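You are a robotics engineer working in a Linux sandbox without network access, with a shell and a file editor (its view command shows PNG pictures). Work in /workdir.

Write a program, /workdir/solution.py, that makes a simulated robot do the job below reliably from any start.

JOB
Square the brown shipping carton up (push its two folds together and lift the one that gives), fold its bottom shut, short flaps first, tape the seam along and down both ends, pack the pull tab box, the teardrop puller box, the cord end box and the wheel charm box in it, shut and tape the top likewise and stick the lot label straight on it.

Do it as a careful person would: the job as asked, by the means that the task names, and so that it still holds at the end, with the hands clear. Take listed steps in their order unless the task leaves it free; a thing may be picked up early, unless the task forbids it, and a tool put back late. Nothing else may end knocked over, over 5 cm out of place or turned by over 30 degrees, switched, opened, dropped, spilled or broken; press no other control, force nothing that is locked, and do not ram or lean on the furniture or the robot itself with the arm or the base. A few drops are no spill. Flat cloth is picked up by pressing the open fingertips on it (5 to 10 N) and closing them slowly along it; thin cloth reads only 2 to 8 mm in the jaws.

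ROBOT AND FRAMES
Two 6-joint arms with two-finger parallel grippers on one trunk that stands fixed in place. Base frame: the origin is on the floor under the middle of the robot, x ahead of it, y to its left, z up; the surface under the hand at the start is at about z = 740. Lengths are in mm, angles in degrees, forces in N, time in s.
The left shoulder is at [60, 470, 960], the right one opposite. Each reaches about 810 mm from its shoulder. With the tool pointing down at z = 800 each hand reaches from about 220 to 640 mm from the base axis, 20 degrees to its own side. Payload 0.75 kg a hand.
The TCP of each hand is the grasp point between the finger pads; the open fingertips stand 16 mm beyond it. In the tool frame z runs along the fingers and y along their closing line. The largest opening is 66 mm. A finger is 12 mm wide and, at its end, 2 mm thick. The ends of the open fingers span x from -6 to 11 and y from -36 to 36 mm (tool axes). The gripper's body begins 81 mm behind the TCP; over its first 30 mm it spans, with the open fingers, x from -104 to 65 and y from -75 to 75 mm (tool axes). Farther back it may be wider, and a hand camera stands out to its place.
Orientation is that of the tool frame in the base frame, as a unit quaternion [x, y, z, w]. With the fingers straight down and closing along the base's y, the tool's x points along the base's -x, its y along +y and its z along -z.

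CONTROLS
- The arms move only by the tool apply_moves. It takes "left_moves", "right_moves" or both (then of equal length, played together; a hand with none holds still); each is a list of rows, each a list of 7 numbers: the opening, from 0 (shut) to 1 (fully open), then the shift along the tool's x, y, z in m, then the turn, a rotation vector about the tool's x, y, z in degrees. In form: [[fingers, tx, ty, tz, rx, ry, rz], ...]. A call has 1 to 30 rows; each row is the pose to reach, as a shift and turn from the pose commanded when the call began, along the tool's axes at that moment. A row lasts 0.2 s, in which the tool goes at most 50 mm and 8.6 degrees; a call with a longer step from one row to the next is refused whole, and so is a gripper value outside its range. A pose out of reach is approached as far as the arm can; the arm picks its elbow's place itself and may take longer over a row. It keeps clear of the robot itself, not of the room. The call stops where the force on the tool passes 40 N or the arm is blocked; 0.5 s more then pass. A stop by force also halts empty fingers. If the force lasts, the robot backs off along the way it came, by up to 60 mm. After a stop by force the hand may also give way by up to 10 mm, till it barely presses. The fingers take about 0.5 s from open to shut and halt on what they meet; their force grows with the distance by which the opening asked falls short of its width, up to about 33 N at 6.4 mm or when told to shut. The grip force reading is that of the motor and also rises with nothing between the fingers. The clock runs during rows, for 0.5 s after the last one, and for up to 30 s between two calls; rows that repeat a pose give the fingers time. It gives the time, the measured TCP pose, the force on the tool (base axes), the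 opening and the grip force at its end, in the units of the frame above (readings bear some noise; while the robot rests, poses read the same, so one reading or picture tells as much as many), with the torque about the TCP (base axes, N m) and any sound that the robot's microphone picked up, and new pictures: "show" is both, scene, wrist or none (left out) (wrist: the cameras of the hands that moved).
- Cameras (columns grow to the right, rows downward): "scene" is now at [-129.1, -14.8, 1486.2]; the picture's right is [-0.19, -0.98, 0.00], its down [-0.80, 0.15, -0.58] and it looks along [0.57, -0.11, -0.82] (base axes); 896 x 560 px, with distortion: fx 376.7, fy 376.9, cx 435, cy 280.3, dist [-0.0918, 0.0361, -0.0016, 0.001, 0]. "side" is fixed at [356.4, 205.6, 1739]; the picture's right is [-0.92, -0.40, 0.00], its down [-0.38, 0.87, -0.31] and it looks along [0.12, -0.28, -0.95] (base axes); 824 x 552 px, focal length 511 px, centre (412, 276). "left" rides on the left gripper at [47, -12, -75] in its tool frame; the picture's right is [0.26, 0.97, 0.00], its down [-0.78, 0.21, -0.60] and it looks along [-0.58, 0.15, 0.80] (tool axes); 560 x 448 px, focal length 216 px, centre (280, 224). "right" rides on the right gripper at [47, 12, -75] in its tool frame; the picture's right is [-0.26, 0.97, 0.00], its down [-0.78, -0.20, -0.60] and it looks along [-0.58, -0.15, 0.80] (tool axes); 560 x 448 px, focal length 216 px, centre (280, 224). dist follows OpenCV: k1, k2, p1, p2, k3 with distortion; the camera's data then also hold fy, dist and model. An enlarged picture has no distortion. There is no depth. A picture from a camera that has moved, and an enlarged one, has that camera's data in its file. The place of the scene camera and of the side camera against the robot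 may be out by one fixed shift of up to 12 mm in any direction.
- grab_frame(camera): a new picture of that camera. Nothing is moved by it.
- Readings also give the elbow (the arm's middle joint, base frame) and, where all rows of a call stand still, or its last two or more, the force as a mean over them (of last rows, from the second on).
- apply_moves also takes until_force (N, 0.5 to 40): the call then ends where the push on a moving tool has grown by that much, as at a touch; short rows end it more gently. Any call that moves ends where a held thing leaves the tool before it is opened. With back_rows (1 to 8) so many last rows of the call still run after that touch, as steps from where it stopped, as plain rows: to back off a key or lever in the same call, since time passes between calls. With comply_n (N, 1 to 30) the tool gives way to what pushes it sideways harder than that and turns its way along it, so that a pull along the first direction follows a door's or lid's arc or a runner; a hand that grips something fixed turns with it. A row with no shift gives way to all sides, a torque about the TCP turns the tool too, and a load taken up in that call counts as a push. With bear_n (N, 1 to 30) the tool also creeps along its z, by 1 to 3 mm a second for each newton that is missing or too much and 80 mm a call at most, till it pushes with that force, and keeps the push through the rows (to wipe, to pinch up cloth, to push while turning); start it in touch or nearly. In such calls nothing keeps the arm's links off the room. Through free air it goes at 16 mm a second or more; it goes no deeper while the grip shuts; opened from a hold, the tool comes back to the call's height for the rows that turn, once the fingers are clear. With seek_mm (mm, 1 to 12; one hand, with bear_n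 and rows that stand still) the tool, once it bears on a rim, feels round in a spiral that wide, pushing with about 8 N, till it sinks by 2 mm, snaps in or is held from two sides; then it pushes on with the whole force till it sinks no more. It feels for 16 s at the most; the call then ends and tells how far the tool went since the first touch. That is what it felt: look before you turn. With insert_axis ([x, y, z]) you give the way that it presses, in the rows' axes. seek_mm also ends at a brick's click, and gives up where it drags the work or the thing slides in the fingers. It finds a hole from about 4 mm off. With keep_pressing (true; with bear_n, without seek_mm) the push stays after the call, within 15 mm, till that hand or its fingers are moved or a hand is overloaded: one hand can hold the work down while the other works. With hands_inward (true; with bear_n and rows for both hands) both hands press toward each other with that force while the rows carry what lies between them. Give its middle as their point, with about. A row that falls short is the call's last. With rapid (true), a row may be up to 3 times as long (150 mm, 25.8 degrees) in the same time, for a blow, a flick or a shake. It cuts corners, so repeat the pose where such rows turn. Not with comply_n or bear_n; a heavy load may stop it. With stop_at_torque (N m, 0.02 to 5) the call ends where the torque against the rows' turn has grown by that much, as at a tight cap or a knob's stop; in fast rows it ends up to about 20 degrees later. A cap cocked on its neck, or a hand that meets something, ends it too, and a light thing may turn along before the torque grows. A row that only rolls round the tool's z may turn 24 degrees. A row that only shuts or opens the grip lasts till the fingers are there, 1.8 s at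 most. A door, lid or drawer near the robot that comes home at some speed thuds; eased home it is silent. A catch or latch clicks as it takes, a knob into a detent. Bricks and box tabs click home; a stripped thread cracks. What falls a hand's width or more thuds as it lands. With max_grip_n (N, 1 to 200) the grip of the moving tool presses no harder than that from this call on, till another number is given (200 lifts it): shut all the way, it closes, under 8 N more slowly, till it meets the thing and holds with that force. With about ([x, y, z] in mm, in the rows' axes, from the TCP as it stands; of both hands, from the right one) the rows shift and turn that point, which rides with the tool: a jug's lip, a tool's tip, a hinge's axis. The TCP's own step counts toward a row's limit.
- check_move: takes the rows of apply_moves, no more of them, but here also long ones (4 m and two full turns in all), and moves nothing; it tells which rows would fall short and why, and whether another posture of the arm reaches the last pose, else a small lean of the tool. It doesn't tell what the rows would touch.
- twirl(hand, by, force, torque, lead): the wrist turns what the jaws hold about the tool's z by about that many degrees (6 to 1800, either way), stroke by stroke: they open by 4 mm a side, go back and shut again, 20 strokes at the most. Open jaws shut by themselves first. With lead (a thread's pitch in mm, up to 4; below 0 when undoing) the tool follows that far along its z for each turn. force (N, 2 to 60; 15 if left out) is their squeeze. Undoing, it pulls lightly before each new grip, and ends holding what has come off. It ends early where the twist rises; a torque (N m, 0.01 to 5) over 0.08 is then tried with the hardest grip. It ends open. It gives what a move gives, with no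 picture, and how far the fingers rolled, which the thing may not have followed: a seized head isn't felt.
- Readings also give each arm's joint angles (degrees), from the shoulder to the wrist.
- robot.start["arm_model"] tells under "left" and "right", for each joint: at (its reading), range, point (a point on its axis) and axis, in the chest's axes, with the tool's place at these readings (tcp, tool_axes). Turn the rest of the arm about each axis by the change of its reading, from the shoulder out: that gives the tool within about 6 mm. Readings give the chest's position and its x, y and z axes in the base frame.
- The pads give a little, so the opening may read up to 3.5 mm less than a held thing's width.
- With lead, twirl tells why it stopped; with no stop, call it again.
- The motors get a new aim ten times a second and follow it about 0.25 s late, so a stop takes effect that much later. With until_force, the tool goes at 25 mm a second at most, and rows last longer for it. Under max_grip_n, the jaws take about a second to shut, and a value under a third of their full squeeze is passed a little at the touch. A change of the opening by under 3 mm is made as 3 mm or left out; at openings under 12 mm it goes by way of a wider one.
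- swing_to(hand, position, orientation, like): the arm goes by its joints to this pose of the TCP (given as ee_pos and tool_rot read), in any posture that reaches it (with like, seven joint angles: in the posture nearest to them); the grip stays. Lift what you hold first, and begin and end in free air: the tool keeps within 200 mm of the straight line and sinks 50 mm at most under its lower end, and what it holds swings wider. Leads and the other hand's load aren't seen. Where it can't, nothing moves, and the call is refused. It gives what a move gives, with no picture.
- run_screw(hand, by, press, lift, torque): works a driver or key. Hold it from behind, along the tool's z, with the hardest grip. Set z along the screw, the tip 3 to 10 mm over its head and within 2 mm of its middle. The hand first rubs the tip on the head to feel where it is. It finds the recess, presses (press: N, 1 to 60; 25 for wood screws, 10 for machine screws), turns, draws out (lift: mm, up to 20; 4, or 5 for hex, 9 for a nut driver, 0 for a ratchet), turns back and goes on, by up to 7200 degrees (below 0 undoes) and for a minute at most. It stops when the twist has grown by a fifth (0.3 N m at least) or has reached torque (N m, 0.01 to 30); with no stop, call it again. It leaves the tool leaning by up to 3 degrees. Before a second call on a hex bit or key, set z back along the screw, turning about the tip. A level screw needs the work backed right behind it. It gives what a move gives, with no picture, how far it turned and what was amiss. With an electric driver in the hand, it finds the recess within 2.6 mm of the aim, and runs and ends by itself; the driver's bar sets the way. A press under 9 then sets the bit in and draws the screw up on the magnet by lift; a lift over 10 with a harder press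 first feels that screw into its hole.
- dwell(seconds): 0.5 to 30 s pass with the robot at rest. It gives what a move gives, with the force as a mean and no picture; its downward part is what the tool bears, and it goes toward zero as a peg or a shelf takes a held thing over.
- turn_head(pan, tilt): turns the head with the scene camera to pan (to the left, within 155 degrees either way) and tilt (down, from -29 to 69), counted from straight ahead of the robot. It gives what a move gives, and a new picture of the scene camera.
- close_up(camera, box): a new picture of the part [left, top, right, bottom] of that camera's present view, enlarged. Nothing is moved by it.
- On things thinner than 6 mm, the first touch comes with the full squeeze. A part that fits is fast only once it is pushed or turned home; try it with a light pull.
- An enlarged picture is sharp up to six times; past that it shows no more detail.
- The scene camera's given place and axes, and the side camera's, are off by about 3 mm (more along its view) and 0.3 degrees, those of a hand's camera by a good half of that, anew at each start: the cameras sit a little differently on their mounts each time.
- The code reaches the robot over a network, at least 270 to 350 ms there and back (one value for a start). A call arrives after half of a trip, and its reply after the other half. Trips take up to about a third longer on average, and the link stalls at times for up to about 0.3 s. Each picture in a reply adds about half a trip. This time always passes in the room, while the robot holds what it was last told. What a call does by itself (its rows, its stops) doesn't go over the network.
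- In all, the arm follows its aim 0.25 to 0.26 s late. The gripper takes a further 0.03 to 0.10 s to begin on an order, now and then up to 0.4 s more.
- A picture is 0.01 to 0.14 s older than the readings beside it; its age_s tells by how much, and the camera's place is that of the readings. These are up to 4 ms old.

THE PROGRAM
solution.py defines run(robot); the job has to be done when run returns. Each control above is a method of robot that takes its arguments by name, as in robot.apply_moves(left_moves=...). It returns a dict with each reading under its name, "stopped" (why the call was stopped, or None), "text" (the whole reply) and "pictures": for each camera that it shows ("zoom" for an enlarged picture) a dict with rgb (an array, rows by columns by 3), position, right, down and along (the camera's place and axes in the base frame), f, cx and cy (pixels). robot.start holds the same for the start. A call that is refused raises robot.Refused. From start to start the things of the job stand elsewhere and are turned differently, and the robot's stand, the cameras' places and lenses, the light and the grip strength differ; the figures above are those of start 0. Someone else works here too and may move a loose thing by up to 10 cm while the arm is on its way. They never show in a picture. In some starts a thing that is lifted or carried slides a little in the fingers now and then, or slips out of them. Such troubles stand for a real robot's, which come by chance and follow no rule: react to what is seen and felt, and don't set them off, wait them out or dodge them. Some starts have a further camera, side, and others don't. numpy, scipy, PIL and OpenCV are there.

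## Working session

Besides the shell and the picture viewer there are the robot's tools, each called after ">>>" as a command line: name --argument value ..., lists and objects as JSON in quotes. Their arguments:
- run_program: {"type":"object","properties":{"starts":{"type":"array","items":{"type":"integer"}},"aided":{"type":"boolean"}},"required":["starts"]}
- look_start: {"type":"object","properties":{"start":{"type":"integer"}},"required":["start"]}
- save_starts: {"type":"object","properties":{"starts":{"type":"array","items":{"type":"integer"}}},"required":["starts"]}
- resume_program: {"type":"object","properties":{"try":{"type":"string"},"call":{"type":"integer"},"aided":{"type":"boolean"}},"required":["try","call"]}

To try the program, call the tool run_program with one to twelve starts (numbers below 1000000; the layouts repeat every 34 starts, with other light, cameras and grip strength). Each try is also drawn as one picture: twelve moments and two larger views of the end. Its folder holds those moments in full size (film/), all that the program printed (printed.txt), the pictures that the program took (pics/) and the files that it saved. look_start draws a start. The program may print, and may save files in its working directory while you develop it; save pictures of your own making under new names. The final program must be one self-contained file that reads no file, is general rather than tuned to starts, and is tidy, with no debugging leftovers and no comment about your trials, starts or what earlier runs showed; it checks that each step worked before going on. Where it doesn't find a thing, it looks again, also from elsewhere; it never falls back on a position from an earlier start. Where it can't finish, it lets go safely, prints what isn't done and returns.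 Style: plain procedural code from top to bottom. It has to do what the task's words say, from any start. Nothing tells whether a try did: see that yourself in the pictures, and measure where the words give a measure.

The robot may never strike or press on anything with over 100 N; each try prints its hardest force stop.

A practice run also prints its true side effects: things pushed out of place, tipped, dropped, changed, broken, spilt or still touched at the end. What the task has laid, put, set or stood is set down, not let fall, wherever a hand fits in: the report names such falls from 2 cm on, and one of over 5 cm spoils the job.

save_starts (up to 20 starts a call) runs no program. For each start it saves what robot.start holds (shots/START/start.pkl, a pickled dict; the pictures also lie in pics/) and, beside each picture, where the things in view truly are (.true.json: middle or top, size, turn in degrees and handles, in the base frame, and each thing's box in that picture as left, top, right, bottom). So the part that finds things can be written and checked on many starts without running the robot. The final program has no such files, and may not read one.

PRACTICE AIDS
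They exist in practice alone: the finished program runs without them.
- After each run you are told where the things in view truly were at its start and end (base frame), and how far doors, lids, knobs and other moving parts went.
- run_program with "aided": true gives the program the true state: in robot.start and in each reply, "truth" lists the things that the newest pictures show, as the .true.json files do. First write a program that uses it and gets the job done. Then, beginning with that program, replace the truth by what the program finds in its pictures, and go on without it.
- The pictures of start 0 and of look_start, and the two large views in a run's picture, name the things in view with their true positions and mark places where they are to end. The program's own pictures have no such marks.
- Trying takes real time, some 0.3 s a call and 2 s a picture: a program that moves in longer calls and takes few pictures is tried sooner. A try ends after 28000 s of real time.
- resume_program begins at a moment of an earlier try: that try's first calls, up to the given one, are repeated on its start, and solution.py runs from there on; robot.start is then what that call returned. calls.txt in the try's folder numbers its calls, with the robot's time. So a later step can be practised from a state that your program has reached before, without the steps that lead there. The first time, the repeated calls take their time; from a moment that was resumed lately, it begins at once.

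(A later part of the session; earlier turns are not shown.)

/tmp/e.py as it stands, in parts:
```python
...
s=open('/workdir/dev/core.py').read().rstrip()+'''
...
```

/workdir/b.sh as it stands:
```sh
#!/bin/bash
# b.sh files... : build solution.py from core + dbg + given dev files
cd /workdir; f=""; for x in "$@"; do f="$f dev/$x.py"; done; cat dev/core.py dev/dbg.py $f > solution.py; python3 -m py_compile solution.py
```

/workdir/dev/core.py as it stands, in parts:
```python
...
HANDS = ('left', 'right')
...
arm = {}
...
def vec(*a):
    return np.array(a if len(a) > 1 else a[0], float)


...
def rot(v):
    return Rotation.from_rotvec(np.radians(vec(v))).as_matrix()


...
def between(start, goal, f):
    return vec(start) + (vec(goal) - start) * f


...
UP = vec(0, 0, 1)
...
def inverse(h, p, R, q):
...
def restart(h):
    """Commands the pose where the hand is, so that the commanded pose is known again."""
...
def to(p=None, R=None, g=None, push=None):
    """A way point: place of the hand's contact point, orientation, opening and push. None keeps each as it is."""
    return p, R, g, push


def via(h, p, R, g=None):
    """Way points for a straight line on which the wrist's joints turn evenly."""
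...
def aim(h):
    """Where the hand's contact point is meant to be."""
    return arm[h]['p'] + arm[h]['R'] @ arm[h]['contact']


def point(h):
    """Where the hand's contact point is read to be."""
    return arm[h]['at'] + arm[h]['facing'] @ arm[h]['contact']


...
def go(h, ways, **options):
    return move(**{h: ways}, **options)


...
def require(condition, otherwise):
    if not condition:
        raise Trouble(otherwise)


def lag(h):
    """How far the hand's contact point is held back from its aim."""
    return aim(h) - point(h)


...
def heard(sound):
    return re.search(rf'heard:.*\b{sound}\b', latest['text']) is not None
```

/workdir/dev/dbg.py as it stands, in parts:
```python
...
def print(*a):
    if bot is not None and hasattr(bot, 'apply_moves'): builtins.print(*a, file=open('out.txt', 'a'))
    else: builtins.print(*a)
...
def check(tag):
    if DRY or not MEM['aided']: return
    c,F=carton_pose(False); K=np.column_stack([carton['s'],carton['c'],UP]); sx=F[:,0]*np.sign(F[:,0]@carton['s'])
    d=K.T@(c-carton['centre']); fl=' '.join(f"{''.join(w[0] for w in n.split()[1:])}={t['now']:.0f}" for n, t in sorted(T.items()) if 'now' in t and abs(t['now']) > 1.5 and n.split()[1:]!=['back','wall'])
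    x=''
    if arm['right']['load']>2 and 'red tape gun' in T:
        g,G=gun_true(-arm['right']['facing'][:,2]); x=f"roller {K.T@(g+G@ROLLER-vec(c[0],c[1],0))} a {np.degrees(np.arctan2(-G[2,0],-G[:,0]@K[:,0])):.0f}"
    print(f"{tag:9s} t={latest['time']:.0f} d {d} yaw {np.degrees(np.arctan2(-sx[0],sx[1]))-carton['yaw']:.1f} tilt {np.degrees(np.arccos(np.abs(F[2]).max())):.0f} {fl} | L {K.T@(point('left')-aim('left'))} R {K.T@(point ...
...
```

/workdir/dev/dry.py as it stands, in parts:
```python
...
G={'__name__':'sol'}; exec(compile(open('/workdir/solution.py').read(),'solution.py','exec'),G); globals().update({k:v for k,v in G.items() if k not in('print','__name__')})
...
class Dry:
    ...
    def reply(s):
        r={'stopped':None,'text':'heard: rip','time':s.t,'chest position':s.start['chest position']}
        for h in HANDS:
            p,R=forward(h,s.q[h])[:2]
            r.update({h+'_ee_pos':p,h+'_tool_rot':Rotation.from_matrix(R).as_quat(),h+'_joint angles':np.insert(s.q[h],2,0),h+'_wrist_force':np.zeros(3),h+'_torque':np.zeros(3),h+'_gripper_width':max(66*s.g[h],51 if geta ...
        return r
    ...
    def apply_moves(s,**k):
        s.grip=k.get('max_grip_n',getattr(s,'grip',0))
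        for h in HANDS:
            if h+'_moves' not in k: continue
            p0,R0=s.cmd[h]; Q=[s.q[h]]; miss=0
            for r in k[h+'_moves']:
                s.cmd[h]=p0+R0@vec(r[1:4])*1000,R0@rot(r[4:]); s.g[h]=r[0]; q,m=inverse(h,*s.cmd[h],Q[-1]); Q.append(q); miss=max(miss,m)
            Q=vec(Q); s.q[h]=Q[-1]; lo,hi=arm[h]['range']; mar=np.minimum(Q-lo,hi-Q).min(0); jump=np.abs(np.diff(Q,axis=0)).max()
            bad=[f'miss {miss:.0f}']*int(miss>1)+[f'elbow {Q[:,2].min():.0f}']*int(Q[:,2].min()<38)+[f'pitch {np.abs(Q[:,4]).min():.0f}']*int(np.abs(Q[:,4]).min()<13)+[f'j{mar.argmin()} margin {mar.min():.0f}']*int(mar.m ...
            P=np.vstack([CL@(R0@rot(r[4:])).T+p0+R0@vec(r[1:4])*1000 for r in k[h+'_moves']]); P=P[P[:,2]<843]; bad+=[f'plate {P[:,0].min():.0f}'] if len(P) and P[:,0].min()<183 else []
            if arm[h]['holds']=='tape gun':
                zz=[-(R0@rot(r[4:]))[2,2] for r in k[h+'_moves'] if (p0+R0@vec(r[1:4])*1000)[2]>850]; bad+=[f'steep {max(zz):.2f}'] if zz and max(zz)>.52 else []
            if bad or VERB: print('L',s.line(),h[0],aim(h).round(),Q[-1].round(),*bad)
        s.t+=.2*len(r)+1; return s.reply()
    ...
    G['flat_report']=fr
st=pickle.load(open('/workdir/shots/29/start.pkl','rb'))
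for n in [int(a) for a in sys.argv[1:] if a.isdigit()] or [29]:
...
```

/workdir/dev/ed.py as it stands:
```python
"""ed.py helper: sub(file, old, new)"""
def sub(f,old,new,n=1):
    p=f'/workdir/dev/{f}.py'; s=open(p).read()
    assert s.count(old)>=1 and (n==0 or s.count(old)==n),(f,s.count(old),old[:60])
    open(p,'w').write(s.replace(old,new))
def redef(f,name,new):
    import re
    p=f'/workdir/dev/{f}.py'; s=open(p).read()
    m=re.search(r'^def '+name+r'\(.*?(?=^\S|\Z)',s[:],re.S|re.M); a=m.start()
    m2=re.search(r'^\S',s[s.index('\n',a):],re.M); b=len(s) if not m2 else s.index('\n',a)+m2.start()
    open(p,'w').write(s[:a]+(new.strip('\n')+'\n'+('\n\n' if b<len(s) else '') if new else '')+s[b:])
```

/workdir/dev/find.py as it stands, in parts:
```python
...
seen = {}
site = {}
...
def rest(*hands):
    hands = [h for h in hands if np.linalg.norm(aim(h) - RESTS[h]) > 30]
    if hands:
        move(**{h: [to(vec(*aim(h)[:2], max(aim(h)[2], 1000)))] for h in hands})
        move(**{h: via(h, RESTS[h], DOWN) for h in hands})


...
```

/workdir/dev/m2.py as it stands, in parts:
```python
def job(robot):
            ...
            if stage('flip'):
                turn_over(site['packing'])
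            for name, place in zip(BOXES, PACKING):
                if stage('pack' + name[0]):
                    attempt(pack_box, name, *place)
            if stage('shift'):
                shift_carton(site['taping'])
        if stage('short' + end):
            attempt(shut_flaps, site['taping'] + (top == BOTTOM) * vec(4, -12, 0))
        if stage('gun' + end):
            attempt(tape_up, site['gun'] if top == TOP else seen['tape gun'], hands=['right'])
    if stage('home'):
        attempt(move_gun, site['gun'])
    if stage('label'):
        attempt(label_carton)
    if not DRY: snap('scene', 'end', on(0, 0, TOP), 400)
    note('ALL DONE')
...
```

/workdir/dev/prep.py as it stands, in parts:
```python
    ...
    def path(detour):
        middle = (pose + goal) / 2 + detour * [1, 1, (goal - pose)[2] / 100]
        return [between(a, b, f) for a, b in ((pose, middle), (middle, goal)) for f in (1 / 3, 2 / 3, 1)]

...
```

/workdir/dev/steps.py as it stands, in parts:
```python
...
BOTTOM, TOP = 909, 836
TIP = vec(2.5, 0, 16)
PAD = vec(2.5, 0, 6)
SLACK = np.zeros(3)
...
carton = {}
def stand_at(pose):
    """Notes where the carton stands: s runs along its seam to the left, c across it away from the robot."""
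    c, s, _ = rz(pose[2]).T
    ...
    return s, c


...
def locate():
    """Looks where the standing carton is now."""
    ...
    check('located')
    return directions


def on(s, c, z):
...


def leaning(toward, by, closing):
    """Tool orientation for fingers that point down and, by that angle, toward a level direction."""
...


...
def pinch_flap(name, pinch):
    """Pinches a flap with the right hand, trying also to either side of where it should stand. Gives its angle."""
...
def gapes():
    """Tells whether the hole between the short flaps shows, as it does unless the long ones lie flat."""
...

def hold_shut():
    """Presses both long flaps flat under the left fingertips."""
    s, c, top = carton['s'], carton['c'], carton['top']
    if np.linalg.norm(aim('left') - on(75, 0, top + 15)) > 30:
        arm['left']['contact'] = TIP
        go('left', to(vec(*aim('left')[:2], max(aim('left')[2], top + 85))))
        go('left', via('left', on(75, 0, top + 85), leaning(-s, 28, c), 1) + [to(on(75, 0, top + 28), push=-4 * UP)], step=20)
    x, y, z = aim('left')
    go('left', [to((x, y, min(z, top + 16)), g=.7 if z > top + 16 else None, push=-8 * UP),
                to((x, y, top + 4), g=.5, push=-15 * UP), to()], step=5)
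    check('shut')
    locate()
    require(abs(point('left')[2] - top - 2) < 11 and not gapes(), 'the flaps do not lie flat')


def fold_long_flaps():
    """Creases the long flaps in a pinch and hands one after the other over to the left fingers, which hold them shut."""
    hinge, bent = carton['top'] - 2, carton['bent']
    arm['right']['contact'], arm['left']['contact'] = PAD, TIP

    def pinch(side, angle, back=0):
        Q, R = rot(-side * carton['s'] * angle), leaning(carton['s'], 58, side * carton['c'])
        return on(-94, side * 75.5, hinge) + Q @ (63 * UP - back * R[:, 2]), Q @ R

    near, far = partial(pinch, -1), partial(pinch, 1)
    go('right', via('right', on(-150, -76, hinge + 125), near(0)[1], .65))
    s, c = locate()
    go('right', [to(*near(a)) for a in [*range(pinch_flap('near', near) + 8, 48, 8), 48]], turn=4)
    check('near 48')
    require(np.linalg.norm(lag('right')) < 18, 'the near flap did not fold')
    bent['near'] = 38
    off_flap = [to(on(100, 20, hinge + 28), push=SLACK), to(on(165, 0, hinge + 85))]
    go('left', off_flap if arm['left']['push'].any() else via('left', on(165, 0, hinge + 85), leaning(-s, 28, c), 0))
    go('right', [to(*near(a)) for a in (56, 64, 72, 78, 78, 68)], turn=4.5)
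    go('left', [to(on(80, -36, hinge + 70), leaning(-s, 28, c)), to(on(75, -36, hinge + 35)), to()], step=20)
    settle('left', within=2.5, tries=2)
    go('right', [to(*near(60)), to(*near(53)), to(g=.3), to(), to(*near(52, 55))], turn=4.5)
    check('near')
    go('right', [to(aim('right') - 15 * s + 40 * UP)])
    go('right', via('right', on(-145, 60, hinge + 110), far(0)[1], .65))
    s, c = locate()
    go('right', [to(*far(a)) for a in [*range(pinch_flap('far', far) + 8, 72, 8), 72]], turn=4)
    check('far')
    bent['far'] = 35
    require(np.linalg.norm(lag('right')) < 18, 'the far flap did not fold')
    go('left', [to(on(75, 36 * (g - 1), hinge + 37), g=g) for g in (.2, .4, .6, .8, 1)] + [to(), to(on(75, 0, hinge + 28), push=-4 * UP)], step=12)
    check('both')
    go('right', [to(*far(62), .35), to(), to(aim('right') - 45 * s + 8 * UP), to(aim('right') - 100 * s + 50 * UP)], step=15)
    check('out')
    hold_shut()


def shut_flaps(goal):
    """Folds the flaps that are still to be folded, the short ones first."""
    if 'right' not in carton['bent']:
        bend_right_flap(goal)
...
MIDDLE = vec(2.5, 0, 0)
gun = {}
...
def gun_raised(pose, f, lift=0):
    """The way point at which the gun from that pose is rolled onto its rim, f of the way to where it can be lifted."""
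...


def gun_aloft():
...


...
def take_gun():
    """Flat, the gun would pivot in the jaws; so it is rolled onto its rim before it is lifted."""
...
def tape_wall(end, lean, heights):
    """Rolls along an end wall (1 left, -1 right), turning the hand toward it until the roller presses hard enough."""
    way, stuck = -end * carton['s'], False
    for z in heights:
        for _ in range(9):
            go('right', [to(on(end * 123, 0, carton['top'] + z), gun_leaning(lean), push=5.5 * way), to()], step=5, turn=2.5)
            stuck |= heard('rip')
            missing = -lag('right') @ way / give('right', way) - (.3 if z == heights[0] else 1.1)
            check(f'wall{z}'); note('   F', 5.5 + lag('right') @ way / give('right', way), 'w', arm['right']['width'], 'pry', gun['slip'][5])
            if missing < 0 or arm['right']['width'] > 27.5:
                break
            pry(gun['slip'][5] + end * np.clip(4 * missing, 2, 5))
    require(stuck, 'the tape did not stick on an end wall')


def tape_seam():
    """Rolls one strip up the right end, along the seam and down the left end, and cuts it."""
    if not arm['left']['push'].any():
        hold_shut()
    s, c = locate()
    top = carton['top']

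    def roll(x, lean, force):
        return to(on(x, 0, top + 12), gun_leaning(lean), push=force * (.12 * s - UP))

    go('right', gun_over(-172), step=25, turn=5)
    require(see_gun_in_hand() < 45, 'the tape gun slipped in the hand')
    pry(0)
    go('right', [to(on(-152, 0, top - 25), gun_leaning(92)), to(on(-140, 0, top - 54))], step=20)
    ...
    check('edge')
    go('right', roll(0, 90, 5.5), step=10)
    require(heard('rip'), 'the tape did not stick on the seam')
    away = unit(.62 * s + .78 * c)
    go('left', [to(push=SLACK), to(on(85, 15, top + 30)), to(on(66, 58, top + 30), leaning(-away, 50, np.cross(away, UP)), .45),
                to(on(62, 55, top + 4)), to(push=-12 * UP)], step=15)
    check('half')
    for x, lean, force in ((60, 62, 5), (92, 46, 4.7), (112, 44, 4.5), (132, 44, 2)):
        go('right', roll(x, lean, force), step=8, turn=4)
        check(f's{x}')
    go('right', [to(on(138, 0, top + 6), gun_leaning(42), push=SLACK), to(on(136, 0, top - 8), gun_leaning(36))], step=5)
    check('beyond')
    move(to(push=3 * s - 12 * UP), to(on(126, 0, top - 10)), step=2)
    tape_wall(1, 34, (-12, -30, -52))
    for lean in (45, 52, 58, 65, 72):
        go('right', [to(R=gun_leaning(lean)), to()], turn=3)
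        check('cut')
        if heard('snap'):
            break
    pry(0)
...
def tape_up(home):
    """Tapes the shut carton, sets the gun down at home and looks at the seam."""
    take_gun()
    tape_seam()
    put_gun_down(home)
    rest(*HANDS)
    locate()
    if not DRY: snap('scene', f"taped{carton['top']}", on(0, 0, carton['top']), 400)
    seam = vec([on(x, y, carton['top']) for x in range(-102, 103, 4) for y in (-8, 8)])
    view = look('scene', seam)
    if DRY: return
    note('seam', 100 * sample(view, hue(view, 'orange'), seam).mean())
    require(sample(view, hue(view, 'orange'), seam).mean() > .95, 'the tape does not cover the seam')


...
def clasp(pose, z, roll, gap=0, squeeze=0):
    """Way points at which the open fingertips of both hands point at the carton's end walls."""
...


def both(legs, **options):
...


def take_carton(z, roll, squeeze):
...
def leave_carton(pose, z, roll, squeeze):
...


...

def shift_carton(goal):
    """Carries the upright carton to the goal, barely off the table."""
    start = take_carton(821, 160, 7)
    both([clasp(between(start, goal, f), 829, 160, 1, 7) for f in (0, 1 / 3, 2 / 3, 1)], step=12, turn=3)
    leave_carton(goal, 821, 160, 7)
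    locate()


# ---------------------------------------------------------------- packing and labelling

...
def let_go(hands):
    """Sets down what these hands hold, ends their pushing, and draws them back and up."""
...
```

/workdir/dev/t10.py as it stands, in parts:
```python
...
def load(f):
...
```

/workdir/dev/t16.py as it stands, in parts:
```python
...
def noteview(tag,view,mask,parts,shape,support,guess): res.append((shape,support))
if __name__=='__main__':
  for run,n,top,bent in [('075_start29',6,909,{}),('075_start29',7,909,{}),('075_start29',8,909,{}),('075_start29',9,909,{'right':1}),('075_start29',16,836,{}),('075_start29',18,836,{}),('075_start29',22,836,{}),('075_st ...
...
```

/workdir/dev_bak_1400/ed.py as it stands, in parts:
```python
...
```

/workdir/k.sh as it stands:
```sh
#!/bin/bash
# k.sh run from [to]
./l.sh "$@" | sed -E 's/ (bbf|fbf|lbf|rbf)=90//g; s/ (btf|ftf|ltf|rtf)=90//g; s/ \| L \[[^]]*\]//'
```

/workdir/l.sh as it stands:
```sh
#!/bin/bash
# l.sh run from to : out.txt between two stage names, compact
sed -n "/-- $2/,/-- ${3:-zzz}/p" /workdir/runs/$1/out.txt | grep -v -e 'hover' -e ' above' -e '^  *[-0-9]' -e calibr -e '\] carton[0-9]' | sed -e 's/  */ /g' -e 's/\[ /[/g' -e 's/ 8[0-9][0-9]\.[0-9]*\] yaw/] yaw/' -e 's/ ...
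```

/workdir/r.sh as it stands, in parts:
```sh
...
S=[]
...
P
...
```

```bash
cd /workdir; ./b.sh vision find steps prep m2; cat > dev/win.py <<'E'
import sys,pickle,numpy as np
sys.argv=sys.argv[:1]+['none']
src=open('/workdir/dev/dry.py').read().split("st=pickle.load(open('/workdir/shots/29")[0]
exec(src)
st=pickle.load(open('/workdir/shots/29/start.pkl','rb'))
class D2(Dry):
    def apply_moves(s,**k):
        for h in HANDS:
            if h+'_moves' not in k: continue
            p0,R0=s.cmd[h]; q=s.q[h]
            for r in k[h+'_moves']:
                s.cmd[h]=p0+R0@vec(r[1:4])*1000,R0@rot(r[4:]); s.g[h]=r[0]; q,m=inverse(h,*s.cmd[h],q)
                if s.on: s.Q[h].append(np.r_[arm[h]['q'],q])
            s.q[h]=q
        return s.reply()
def test(pose,top):
    d=D2(st); d.on=False; d.Q={h:[] for h in HANDS}
    for h in HANDS: restart(h)
    carton.clear(); stand_at(vec(pose)); carton.update(top=top,bent={}); gun['slip']=np.zeros(6)
    rest(*HANDS); arm['right'].update(contact=MIDDLE,holds='tape gun'); seen['tape gun']=vec(450,-535,0)
    go('right',via('right',*gun_raised(seen['tape gun'],1,60)[:2])); go('right',gun_aloft()); G['hold_shut']()
    d.on=True; G['tape_seam']()
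    L,R=vec(d.Q['left']),vec(d.Q['right'])
    return L[:,8].min(),R[:,8].min(),np.abs(R[:,9]).max(),np.abs(R[:,11]).max(),R[:,10].max()
if __name__=='__main__':
  for top in (909,836):
    print('top',top)
    for yaw in (5,13,21,29):
        for y in (-130,-100,-70):
            print(yaw,y,' | '.join(f"{x}: "+' '.join(f'{v:.0f}' for v in test((x,y,yaw),top)) for x in (350,378,405)))
E
time python3 dev/win.py
```

```text
top 909
5 -130 350: 36 36 124 140 81 | 378: 36 36 130 141 78 | 405: 36 36 135 143 76
5 -100 350: 36 36 119 144 82 | 378: 36 36 125 144 80 | 405: 36 36 130 144 77
5 -70 350: 36 36 116 143 83 | 378: 36 36 121 143 80 | 405: 36 36 125 143 78
13 -130 350: 36 58 144 130 77 | 378: 36 57 151 130 74 | 405: 36 55 156 131 71
13 -100 350: 42 41 137 138 76 | 378: 36 39 143 138 74 | 405: 36 37 148 139 71
13 -70 350: 52 36 132 144 77 | 378: 38 36 137 144 75 | 405: 36 36 142 144 72
21 -130 350: 53 73 170 122 73 | 378: 40 73 175 122 71 | 405: 36 72 175 122 68
21 -100 350: 61 62 160 128 72 | 378: 51 61 165 128 70 | 405: 37 60 170 128 67
21 -70 350: 69 47 151 135 71 | 378: 59 46 157 135 69 | 405: 48 45 162 135 66
29 -130 350: 67 87 175 115 70 | 378: 58 87 175 114 68 | 405: 48 86 175 113 65
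29 -100 350: 74 77 175 119 69 | 378: 67 77 175 119 66 | 405: 58 77 175 118 64
29 -70 350: 81 66 174 125 68 | 378: 74 66 175 124 65 | 405: 65 66 175 124 64
top 836
5 -130 350: 36 40 131 131 81 | 378: 36 37 137 133 79 | 405: 36 36 142 134 76
5 -100 350: 36 36 126 136 82 | 378: 36 36 131 137 80 | 405: 36 36 136 137 78
5 -70 350: 36 36 122 137 83 | 378: 36 36 127 137 81 | 405: 36 36 131 137 79
13 -130 350: 37 60 152 121 78 | 378: 36 59 157 122 75 | 405: 36 57 161 122 73
13 -100 350: 49 44 145 129 77 | 378: 36 43 150 129 74 | 405: 36 40 154 130 72
13 -70 350: 58 36 138 136 77 | 378: 46 36 144 136 75 | 405: 36 36 148 136 73
21 -130 350: 58 75 173 113 75 | 378: 47 75 175 113 72 | 405: 36 74 175 112 70
21 -100 350: 66 64 164 119 74 | 378: 57 63 169 118 71 | 405: 46 62 172 118 69
21 -70 350: 74 49 157 126 72 | 378: 65 49 162 126 70 | 405: 55 48 165 126 68
29 -130 350: 71 89 175 105 73 | 378: 63 89 175 104 71 | 405: 53 88 175 103 68
29 -100 350: 78 79 175 110 71 | 378: 71 79 175 109 69 | 405: 62 79 175 108 67
29 -70 350: 85 68 175 115 70 | 378: 78 68 175 115 68 | 405: 70 68 175 114 67
real	1m3.472s
user	1m3.339s
sys	0m0.144s
```

```bash
cd /workdir; for s in 35 39 40 43 52 54; do echo "=== $s"; CUT=230 ./k.sh 086_start$s gunb | grep -v -e ' F -*[0-9]' -e 'gun true' -e 'heard: rip' -e '^wall' -e '!! limit' | sed -n '/^beyond/,$p' | head -12; done
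```

```text
=== 35
beyond t=763 d [2.7 21.1] yaw 1.6 tilt 1 btf=14 R [-96.4 -16.1 20.6] roller [27.9 -39.8 920.3] a 31
 >> heard: snap
 >> right hand out of reach, approached as far as the arm can: row 4 (row 4: joint 6 at its end (1 is at the shoulder); short by 7.0 mm and 2.0 degrees)
Trying again, as a pose was out of reach.
 >> stopped in row 15 (right hand): the force on the tool passed its limit at 40 N 
 >> stopped in row 2 (right hand): the force on the tool passed its limit at 40 N 
 >> stopped in row 3 (right hand): the force on the tool passed its limit at 40 N 
 >> stopped in row 3 (right hand): the force on the tool passed its limit at 40 N 
The tape gun could not be set down gently, as stopped in row 3 (right hand): the force on the tool passed its limit at 40 N 
[813] search tape gun
 >> heard: thud
 >> left hand out of reach, approached as far as the arm can: row 10 (row 10: joint 5 at its end (1 is at the shoulder); short by 13.0 mm and 8.0 degrees)
=== 39
beyond t=814 d [14.6 26.9] yaw -1.7 tilt 7 btf=17 rbf=91 R [-122. 21.5 49.6] roller [-8.2 4.6 948. ] a 42
 >> heard: snap
 >> right hand out of reach, approached as far as the arm can: row 3 (row 3: joint 6 at its end (1 is at the shoulder); short by 15.0 mm and 3.0 degrees)
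Trying again, as a pose was out of reach.
[859] gun19 [-6.5 -0.1 -1.2 -0.6 7.3 0.3] share 0.62
[898] gun20 [-1.6 -0.1 -1.1 -0.7 4.3 0. ] share 0.71
shut t=911 d [30.6 -5.8] yaw -18.9 ftf=-2 R [2.5 1.4 2.6] roller [-241.3 105.6 915.4] a 131
located t=911 d [1.5 7.6] yaw -0.9 ftf=-2 R [2.8 0.6 2.6] roller [-197.6 174.8 914.7] a 133
[911] gapes 74.2 100.0
located t=911 d [1.8 7.7] yaw -0.5 ftf=-2 R [2.8 0.5 2.6] roller [-195.7 174. 914.9] a 133
[926] gun23 [-1.8 0. -1.3 -0.8 4.4 0.1] share 0.66
gun t=935 d [1.8 7.7] yaw -0.5 ftf=-2 R [-1.6 -0.7 0.8] roller [-142. -4.8 859.6] a 92
=== 40
beyond t=729 d [13.9 -2. 861. ] yaw -9.6 ftf=7 rbf=91 R [-87.7 -17.8 20.4] roller [26.2 -17. 920.4] a 30
 >> heard: snap
 >> right hand out of reach, approached as far as the arm can: row 5 (row 5: joint 6 at its end (1 is at the shoulder); short by 8.0 mm and 2.0 degrees)
Trying again, as a pose was out of reach.
 >> stopped in row 13 (right hand): the force on the tool passed its limit at 40 N 
 >> stopped in row 4 (right hand): the force on the tool passed its limit at 40 N 
 >> stopped in row 4 (right hand): the force on the tool passed its limit at 40 N 
 >> stopped in row 3 (right hand): the force on the tool passed its limit at 40 N 
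The tape gun could not be set down gently, as stopped in row 3 (right hand): the force on the tool passed its limit at 40 N 
[782] search tape gun
 >> stopped in row 4 (right hand): the held thing left the tool
 >> heard: snap
=== 43
beyond t=746 d [16.3 21.4] yaw -0.5 tilt 8 btf=17 rbf=91 R [-128.3 13. 36.8] roller [-16.6 -1.5 936.9] a 40
 >> heard: snap
 >> right hand out of reach, approached as far as the arm can: row 1 (row 1: joint 6 at its end (1 is at the shoulder); short by 6.0 mm and 2.0 degrees)
Trying again, as a pose was out of reach.
 >> stopped in row 9 (right hand): the force on the tool passed its limit at 40 N 
 >> stopped in row 3 (right hand): the force on the tool passed its limit at 40 N 
 >> stopped in row 3 (right hand): the force on the tool passed its limit at 40 N 
 >> stopped in row 3 (right hand): the force on the tool passed its limit at 40 N 
The tape gun could not be set down gently, as stopped in row 3 (right hand): the force on the tool passed its limit at 40 N 
[799] search tape gun
 >> stopped in row 7 (right hand): the held thing left the tool
Trying again, as the tape gun was not found.
=== 52
beyond t=708 d [24.5 30.3] yaw -2.9 tilt 9 btf=17 ltf=2 R [-121. 18. 40.9] roller [-21.1 0.9 943.9] a 36
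 >> heard: snap, rip
 >> heard: snap
 >> right hand out of reach, approached as far as the arm can: row 3 (row 3: joint 6 at its end (1 is at the shoulder); short by 16.0 mm and 4.0 degrees)
Trying again, as a pose was out of reach.
 >> stopped in row 3 (right hand): the force on the tool passed its limit at 40 N 
 >> stopped in row 3 (right hand): the force on the tool passed its limit at 40 N 
 >> stopped in row 3 (right hand): the force on the tool passed its limit at 40 N 
 >> stopped in row 3 (right hand): the force on the tool passed its limit at 40 N 
The tape gun could not be set down gently, as stopped in row 3 (right hand): the force on the tool passed its limit at 40 N 
[760] search tape gun
 >> stopped in row 21 (right hand): the held thing left the tool
=== 54
beyond t=733 d [1.8 0.2] yaw -0.7 btf=5 R [-88.8 -13.6 12.3] roller [31.4 -35.3 919.2] a 29
 >> heard: snap
 >> right hand out of reach, approached as far as the arm can: row 4 (row 4: joint 6 at its end (1 is at the shoulder); short by 8.0 mm and 2.0 degrees)
Trying again, as a pose was out of reach.
[775] gun19 [-7.2 -0.9 -1.7 0.1 -4.9 0.2] share 0.65
[820] gun20 [-2.2 -1.2 -1.1 0. 5.9 -0.3] share 0.79
shut t=832 d [8.8 0.8] yaw -4.0 R [2.5 2.1 2.9] roller [-213.6 112.5 914.7] a 130
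located t=832 d [-0.7 -2.4] yaw -0.8 R [2.6 1.9 2.9] roller [-207. 124.2 914.7] a 131
[832] gapes 73.6 100.0
located t=832 d [-0.9 -2.5] yaw -0.7 R [2.6 1.9 2.9] roller [-207. 124.3 914.7] a 131
[845] gun23 [-2.8 -1. -1. 0.2 5.9 -0.4] share 0.64
gun t=854 d [-0.9 -2.5] yaw -0.7 R [0.9 -0.2 0.6] roller [-138.5 2.5 858.4] a 92
```

```bash
cd /workdir; for r in 075_start29 079_start27 078_start6; do echo == $r; CUT=140 ./k.sh $r gunb | grep -e '^over' -e '^edge' -e '^half' -e '^s[0-9]' -e '^beyond' -e '^taped' -e seam -e TROUB -e '^\[.*--' ; done
```

```text
== 075_start29
[517] -- gunb
over t=595 d [-1.1 -1.2] yaw -1.5 tilt 1 R [-1.4 2.2 0.7] roller [-102.3 2.4 924.2] a 91
edge t=599 d [-1.9 -1.4] yaw -1.5 R [0.8 3. 5.2] roller [-90.8 5.5 921.6] a 91
half t=608 d [-2.9 -0.8] yaw -1.5 R [3.1 1. 3.4] roller [4.8 -2.8 920.3] a 92
s60 t=612 d [-3.1 -0.6] yaw -1.3 R [-5.2 -3.3 1.8] roller [51.7 -4.7 919.9] a 61
s92 t=616 d [-3. -0.6] yaw -1.3 btf=2 R [-5.7 -6.4 -3.3] roller [77. -6.4 919.8] a 43
s112 t=619 d [-3. -0.6] yaw -1.3 btf=2 R [-3.2 -6.7 -4.3] roller [99.5 -10. 920. ] a 41
s132 t=622 d [-3.1 -0.3] yaw -1.5 btf=2 R [7. -2.1 -7.4] roller [135.4 -5.2 910.3] a 46
beyond t=625 d [-3.1 -0.3] yaw -1.5 btf=2 R [2. 6.1 6.3] roller [135.3 4. 904.7] a 36
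taped t=665 d [-6. 4.8] yaw 1.2 btf=2 R [-2.1 5. 3.4] roller [169.4 -9.8 951.9] a 80
[699] seam 100.0
[705] -- flip
[753] -- packp
[795] -- packt
[840] -- packc
[882] -- packw
[923] -- shift
[954] -- shortt
[1011] -- longt
[1058] -- gunt
over t=1145 d [-3.1 0.5] yaw -0.0 R [-0.4 2.1 1.9] roller [-98.8 1.9 84
edge t=1148 d [-3.1 0.5] yaw -0.0 R [0.9 4.4 4.6] roller [-89.8 7.7 846
half t=1158 d [-3. 0.6] yaw -0.0 R [3.9 2.9 4.1] roller [6.6 0.7 846.5] 
s60 t=1162 d [-3. 0.6] yaw -0.0 R [-6.4 -1.9 2.6] roller [47. -4.8 846.4
s92 t=1165 d [-3. 0.6] yaw -0.0 R [-3.8 -5. -2.6] roller [77.3 -4.8 845.
s112 t=1168 d [-3. 0.6] yaw -0.0 R [-4.7 -3.9 -3.6] roller [96.8 -6.3 84
s132 t=1171 d [-3. 0.6] yaw -0.0 R [6.1 -1.7 -8.3] roller [135.2 -3.2 83
beyond t=1175 d [-3. 0.6] yaw -0.0 R [2.9 6.7 5.8] roller [134.2 5.7 829
taped t=1208 d [-2.9 0.4] yaw 0.2 R [0.3 4.2 4.1] roller [168.7 -4.4 879
[1241] seam 100.0
[1246] -- label
[1272] -- stick
== 079_start27
== 078_start6
```

```bash
cd /workdir
python3 - <<'E'
import sys; sys.path.insert(0,'dev')
from ed import *
redef('steps','hold_shut','''
def hold_shut():
    """Presses both long flaps flat under the left fingertips."""
    top = carton['top']
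    if not arm['left']['push'].any():
        s, c = locate()
        arm['left']['contact'] = TIP
        go('left', to(vec(*aim('left')[:2], max(aim('left')[2], top + 85))))
        go('left', via('left', on(75, 0, top + 85), leaning(-s, 28, c), 1) + [to(on(75, 0, top + 28), push=-4 * UP)], step=20)
    go('left', [to(on(75, 0, top + 16), g=.7, push=-8 * UP), to(on(75, 0, top + 4), g=.5, push=-15 * UP), to()], step=5)
    check('shut')
    locate()
    require(abs(point('left')[2] - top - 2) < 11 and not gapes(), 'the flaps do not lie flat')
''')
redef('steps','fold_long_flaps','''
def fold_long_flaps():
    """Creases the long flaps in a pinch and hands one after the other over to the left fingers, which hold them shut."""
    hinge, bent = carton['top'] - 2, carton['bent']
    arm['right']['contact'], arm['left']['contact'] = PAD, TIP

    def pinch(side, angle, back=0):
        Q, R = rot(-side * carton['s'] * angle), leaning(carton['s'], 58, side * carton['c'])
        return on(-94, side * 75.5, hinge) + Q @ (63 * UP - back * R[:, 2]), Q @ R

    def slide_off(place):
        go('right', [to(*place, .35), to(), to(place[0] - 45 * s + 8 * UP), to(place[0] - 75 * s + 50 * UP)], step=15)

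    near, far = partial(pinch, -1), partial(pinch, 1)
    go('right', via('right', on(-150, -76, hinge + 125), near(0)[1], .65))
    s, c = locate()
    go('right', [to(*near(a)) for a in [*range(pinch_flap('near', near) + 8, 48, 8), 48]], turn=4)
    check('near 48')
    require(np.linalg.norm(lag('right')) < 18, 'the near flap did not fold')
    bent['near'] = 42
    off_flap = [to(on(100, 20, hinge + 28), push=SLACK), to(on(165, 0, hinge + 85))]
    go('left', off_flap if arm['left']['push'].any() else via('left', on(165, 0, hinge + 85), leaning(-s, 28, c), 0))
    go('right', [to(*near(a)) for a in (56, 64, 72, 76)], turn=4.5)
    go('left', [to(on(80, -32, hinge + 70), leaning(-s, 28, c)), to(on(75, -32, hinge + 22), push=-2 * UP), to()], step=15)
    check('near 76')
    slide_off(near(68))
    check('near off')
    go('left', [to(on(75, -30, hinge + 6), push=-11 * UP), to(), to(push=-8 * UP)], step=5)
    check('near')
    go('right', via('right', on(-145, 60, hinge + 110), far(0)[1], .65))
    s, c = locate()
    go('right', [to(*far(a)) for a in [*range(pinch_flap('far', far) + 8, 72, 8), 72]], turn=4)
    check('far')
    bent['far'] = 42
    require(np.linalg.norm(lag('right')) < 18, 'the far flap did not fold')
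    go('left', [to(on(75, -34, hinge + 22), push=SLACK), to(on(75, -38, hinge + 45)), to(on(75, -30, hinge + 68))], step=12)
    check('lifted')
    go('left', [to(on(75, -16, hinge + 68), g=1), to(), to(), to(on(75, -9, hinge + 46)), to(on(75, 0, hinge + 28), push=-4 * UP)], step=12)
    check('both')
    slide_off(far(62))
    check('out')
    hold_shut()
''')
sub('steps','''        go('right', roll(x, lean, force), step=8, turn=4)
        check(f's{x}')
''','''        go('right', roll(x, lean, force), step=8, turn=4)
        check(f's{x}')
        require(np.linalg.norm(lag('right')) < 30, 'the tape gun was held up')
''')
sub('steps','''            stuck |= heard('rip')
''','''            stuck |= heard('rip')
            require(np.linalg.norm(lag('right')) < 35, 'the tape gun was held up')
''')
sub('steps','''def tape_seam():
    """Rolls one strip up the right end, along the seam and down the left end, and cuts it."""
    if not arm['left']['push'].any():
        hold_shut()
    s, c = locate()
''','''def tape_seam():
    """Rolls one strip up the right end, along the seam and down the left end, and cuts it."""
    s, c = locate()
''')
sub('steps','''    """Tapes the shut carton, sets the gun down at home and looks at the seam."""
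    take_gun()
''','''    """Tapes the shut carton where both arms reach, sets the gun down at home and looks at the seam."""
    off = carton['pose'] - site['taping']
    astray = np.linalg.norm(off[:2]) > 16 or abs(off[2]) > 3.5
    if astray or np.linalg.norm(aim('left') - on(75, 0, carton['top'])) > 30:
        let_go(['left'])
        rest(*HANDS)
        if astray:
            shift_carton(site['taping'])
            rest('right')
        hold_shut()
    take_gun()
''')
redef('steps','shift_carton','''
def shift_carton(goal):
    """Carries the standing carton to the goal, barely off the table."""
    z = 821 if carton['top'] == TOP else 840
    start = take_carton(z, 160, 7)
    both([clasp(between(start, goal, f), z + 8, 160, 1, 7) for f in (0, 1 / 3, 2 / 3, 1)], step=12, turn=3)
    leave_carton(goal, z, 160, 7)
    locate()
''')
sub('m2',"vec(4, -12, 0)","vec(4, -12, 1.5)")
E
./b.sh vision find steps prep m2; python3 dev/dry.py 29 15 | cut -c1-170; ./r.sh UNTIL=flip 086_start35:shortb 086_start43:shortb 086_start49:shortb 086_start54:shortb
```

```text
== layout 29
SLIDE cord end box [ 557.  146. -133.] [ 507.  146. -133.]
L attempt:1565 stand_carton_up:2028 r [462. -45. 988.] [ 39.  33.  57.  24.  70. -56.] jump 23
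L fold_long_flaps:1150 slide_off:1136 r [ 431. -273.  981.] [  8.  44.  64.  59. 125. -54.] j4 margin 1
L shut_flaps:1175 fold_long_flaps:1154 r [ 493. -221. 1017.] [10. 31. 68. 56. 95. 74.] j4 margin 1
L tape_up:1365 tape_seam:1317 r [ 436. -239.  855.] [  30.   -4.  144. -170.   52.   -5.] j3 margin 1
L tape_up:1365 tape_seam:1318 r [ 436. -239.  855.] [  30.   -4.  144. -170.   51.   -4.] j3 margin 5
L tape_up:1365 tape_seam:1318 r [ 436. -239.  855.] [  30.   -4.  144. -170.   51.   -5.] j3 margin 5
L tape_up:1365 tape_seam:1320 r [ 430. -226.  859.] [  34.   -5.  142. -166.   50.   -8.] j3 margin 5
== layout 15
L park_box:1864 take_box:1795 l [601.  66. 856.] [ 33.  55.  37.  13.  60. -75.] elbow 37
L park_box:1865 put_box:1803 l [434. 275. 850.] [ 18.  16. 107.  25.  51. -87.] elbow 37
L attempt:1565 stand_carton_up:2028 r [478. -45. 988.] [ 38.  37.  51.  24.  73. -55.] pitch 12 jump 38
L fold_long_flaps:1150 slide_off:1136 r [ 448. -264.  981.] [  9.  48.  55.  62. 126. -49.] miss 4 j4 margin 0
L shut_flaps:1175 fold_long_flaps:1154 r [ 510. -213. 1017.] [11. 35. 60. 57. 96. 77.] j4 margin 0
L tape_up:1365 tape_seam:1317 r [ 453. -231.  855.] [  30.   -1.  140. -171.   51.   -5.] j3 margin 1
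L tape_up:1365 tape_seam:1318 r [ 453. -231.  855.] [  30.   -1.  140. -170.   50.   -4.] j3 margin 4
L tape_up:1365 tape_seam:1318 r [ 453. -231.  855.] [  30.   -1.  140. -170.   50.   -5.] j3 margin 5
L tape_up:1365 tape_seam:1320 r [ 447. -218.  859.] [  33.   -2.  138. -166.   49.   -8.] j3 margin 5
L take_box:1784 hover:876 l [601. 267. 830.] [ 13.  53.  47.  21.  79. -93.] elbow 36
L pack_box:1457 take_box:1795 l [595. 238. 955.] [ 16.  47.  36.  20.  95. -84.] elbow 36
L pack_box:1461 put_box:1803 l [407.  49. 955.] [44. 33. 55. -6. 83. 17.] elbow 36086_start35 ['277 449.5 s dwell']
086_start43 ['252 429.3 s dwell']
086_start49 ['215 356.3 s dwell']
086_start54 ['262 407.0 s dwell']
```

```bash
cd /workdir; python3 - <<'E'
import sys; sys.path.insert(0,'dev')
from ed import *
sub('steps',"""to(place[0] - 45 * s + 8 * UP), to(place[0] - 75 * s + 50 * UP)], step=15)""","""to(place[0] - 42 * s + 8 * UP)], step=15)""")
sub('steps',"""    slide_off(far(62))
""","""    slide_off(far(62))
    go('right', to(aim('right') - 55 * s + 42 * UP))
""")
E
./b.sh vision find steps prep m2; python3 dev/dry.py -v 29 | grep fold_long | head -20;  python3 dev/dry.py 15 | grep fold_long
```

```text
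L shut_flaps:1176 fold_long_flaps:1139 r [ 369. -278. 1032.] [   5.    6.  104.   55.   93. -117.]
L fold_long_flaps:1141 pinch_flap:1037 r [ 348. -226.  970.] [  14.   10.  113.   59.   80. -123.]
L shut_flaps:1176 fold_long_flaps:1141 r [ 391. -208.  949.] [ 16.  36.  80.  56. 106. -76.]
L shut_flaps:1176 fold_long_flaps:1146 l [319.  42. 992.] [ 57.   8.  92.   6.  51. -13.]
L shut_flaps:1176 fold_long_flaps:1147 r [ 405. -202.  922.] [ 16.  51.  67.  63. 118. -51.]
L shut_flaps:1176 fold_long_flaps:1148 l [324. -53. 929.] [63. 29. 76.  3. 48. -7.]
L fold_long_flaps:1150 slide_off:1136 r [ 418. -242.  939.] [ 12.  48.  68.  58. 119. -59.]
L shut_flaps:1176 fold_long_flaps:1152 l [326. -52. 913.] [62. 30. 78.  3. 46. -7.]
L shut_flaps:1176 fold_long_flaps:1154 r [ 493. -221. 1017.] [10. 31. 67. 56. 95. 74.]
L fold_long_flaps:1156 pinch_flap:1037 r [ 488. -168.  970.] [16. 36. 70. 58. 86. 72.]
L shut_flaps:1176 fold_long_flaps:1156 r [ 432. -191.  926.] [ 13.  25. 120. 102.  71. -40.]
L shut_flaps:1176 fold_long_flaps:1160 l [326. -52. 975.] [62. 25. 68.  3. 56. -7.]
L shut_flaps:1176 fold_long_flaps:1162 l [353. -41. 935.] [ 59.  29.  74.   5.  50. -12.]
L fold_long_flaps:1164 slide_off:1136 r [ 452. -228.  945.] [  7.  22. 113.  89.  71. -21.]
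L shut_flaps:1176 fold_long_flaps:1165 r [ 473. -279.  987.] [ -1.  18. 107.  82.  77. -12.]
L fold_long_flaps:1167 hold_shut:1120 l [353. -41. 913.] [ 59.  32.  77.   5.  48. -12.]
L shut_flaps:1176 fold_long_flaps:1139 r [ 361. -265.  959.] [   7.   12.  113.   56.   83. -127.]
L fold_long_flaps:1141 pinch_flap:1037 r [ 341. -213.  897.] [  16.   18.  119.   64.   70. -134.]
L shut_flaps:1176 fold_long_flaps:1141 r [ 385. -196.  876.] [ 17.  43.  84.  56.  98. -83.]
L shut_flaps:1176 fold_long_flaps:1146 l [319.  56. 919.] [ 55.  10. 103.  10.  38. -20.]
```

```bash
cd /workdir; ./r.sh 086_start35:shortb 086_start43:shortb 086_start49:shortb 086_start54:shortb
```

```text
086_start35 ['277 449.5 s dwell']
086_start43 ['252 429.3 s dwell']
086_start49 ['215 356.3 s dwell']
086_start54 ['262 407.0 s dwell']
```

>>> resume_program --try "086_start43" --call 252 --aided true

```text
start 43: the program ran to its end; ended at 1592 s after 930 calls; force stops 0; side effects: none; picture: runs/087_start43/film.png
truly, at the start (base frame, mm): brown shipping carton middle [414.0, -77.0, 742.0], turned -72.0 degrees; pull tab box middle [322.0, 144.0, 757.0], turned -37.0 degrees; brown shipping carton inside top [376.0, -90.0, 818.0], turned -72.0 degrees; teardrop puller box middle [300.0, 264.0, 757.0], turned -175.0 degrees; cord end box middle [518.0, 163.0, 757.0], turned 101.0 degrees; wheel charm box middle [463.0, 288.0, 757.0], turned 156.0 degrees; lot label middle [604.0, 215.0, 815.0], turned -90.0 degrees; brown shipping carton left bottom flap middle [327.0, -69.0, 748.0], turned to 0.0 degrees (shut 90.0, open 0.0); brown shipping carton left wall middle [403.0, -44.0, 748.0], turned to 2.0 degrees (shut 90.0, open 0.0); brown shipping carton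 front bottom flap middle [334.0, -104.0, 742.0], turned to 0.0 degrees (shut 90.0, open 0.0); brown shipping carton left top flap middle [479.0, -19.0, 748.0], turned to 0.0 degrees (shut 90.0, open 0.0); brown shipping carton front top flap middle [493.0, -51.0, 742.0], turned to 0.0 degrees (shut 90.0, open 0.0); brown shipping carton back bottom flap middle [381.0, -246.0, 751.0], turned to 0.0 degrees (shut 90.0, open 0.0); brown shipping carton back wall middle [461.0, -220.0, 751.0], turned to 178.0 degrees (shut 90.0, open 0.0); brown shipping carton back top flap middle [540.0, -193.0, 751.0], turned to 0.0 degrees (shut 90.0, open 0.0); label feeder middle [630.0, 215.0, 777.0], turned -90.0 degrees
truly, at the end (base frame, mm): brown shipping carton middle [449.0, -69.0, 787.0], turned -68.0 degrees; lot label middle [410.0, -89.0, 835.0], turned -158.0 degrees; red tape gun middle [479.0, -389.0, 769.0], turned 4.0 degrees
truly, parts that move: brown shipping carton left bottom flap turns from 90 (shut) to 0 (open) degrees: 0 at the start, -0.9 to 90.1 on the way, 89.7 at the end; brown shipping carton left wall turns from 90 (shut) to 0 (open) degrees: 2 at the start, 2 to 135 on the way, 89.8 at the end; brown shipping carton front bottom flap turns from 90 (shut) to 0 (open) degrees: 0 at the start, -2.6 to 90.4 on the way, 90 at the end; brown shipping carton left top flap turns from 90 (shut) to 0 (open) degrees: 0 at the start, 0 to 90 on the way, 89.9 at the end; brown shipping carton front top flap turns from 90 (shut) to 0 (open) degrees: 0 at the start, 0 to 90.3 on the way, 90.2 at the end; brown shipping carton back bottom flap turns from 90 (shut) to 0 (open) degrees: 0 at the start, -7.5 to 90.3 on the way, 90 at the end; brown shipping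 carton back wall turns from 90 (shut) to 0 (open) degrees: 178 at the start, 45 to 178 on the way, 90.2 at the end; brown shipping carton back top flap turns from 90 (shut) to 0 (open) degrees: 0 at the start, -3.2 to 90.4 on the way, 90 at the end
```

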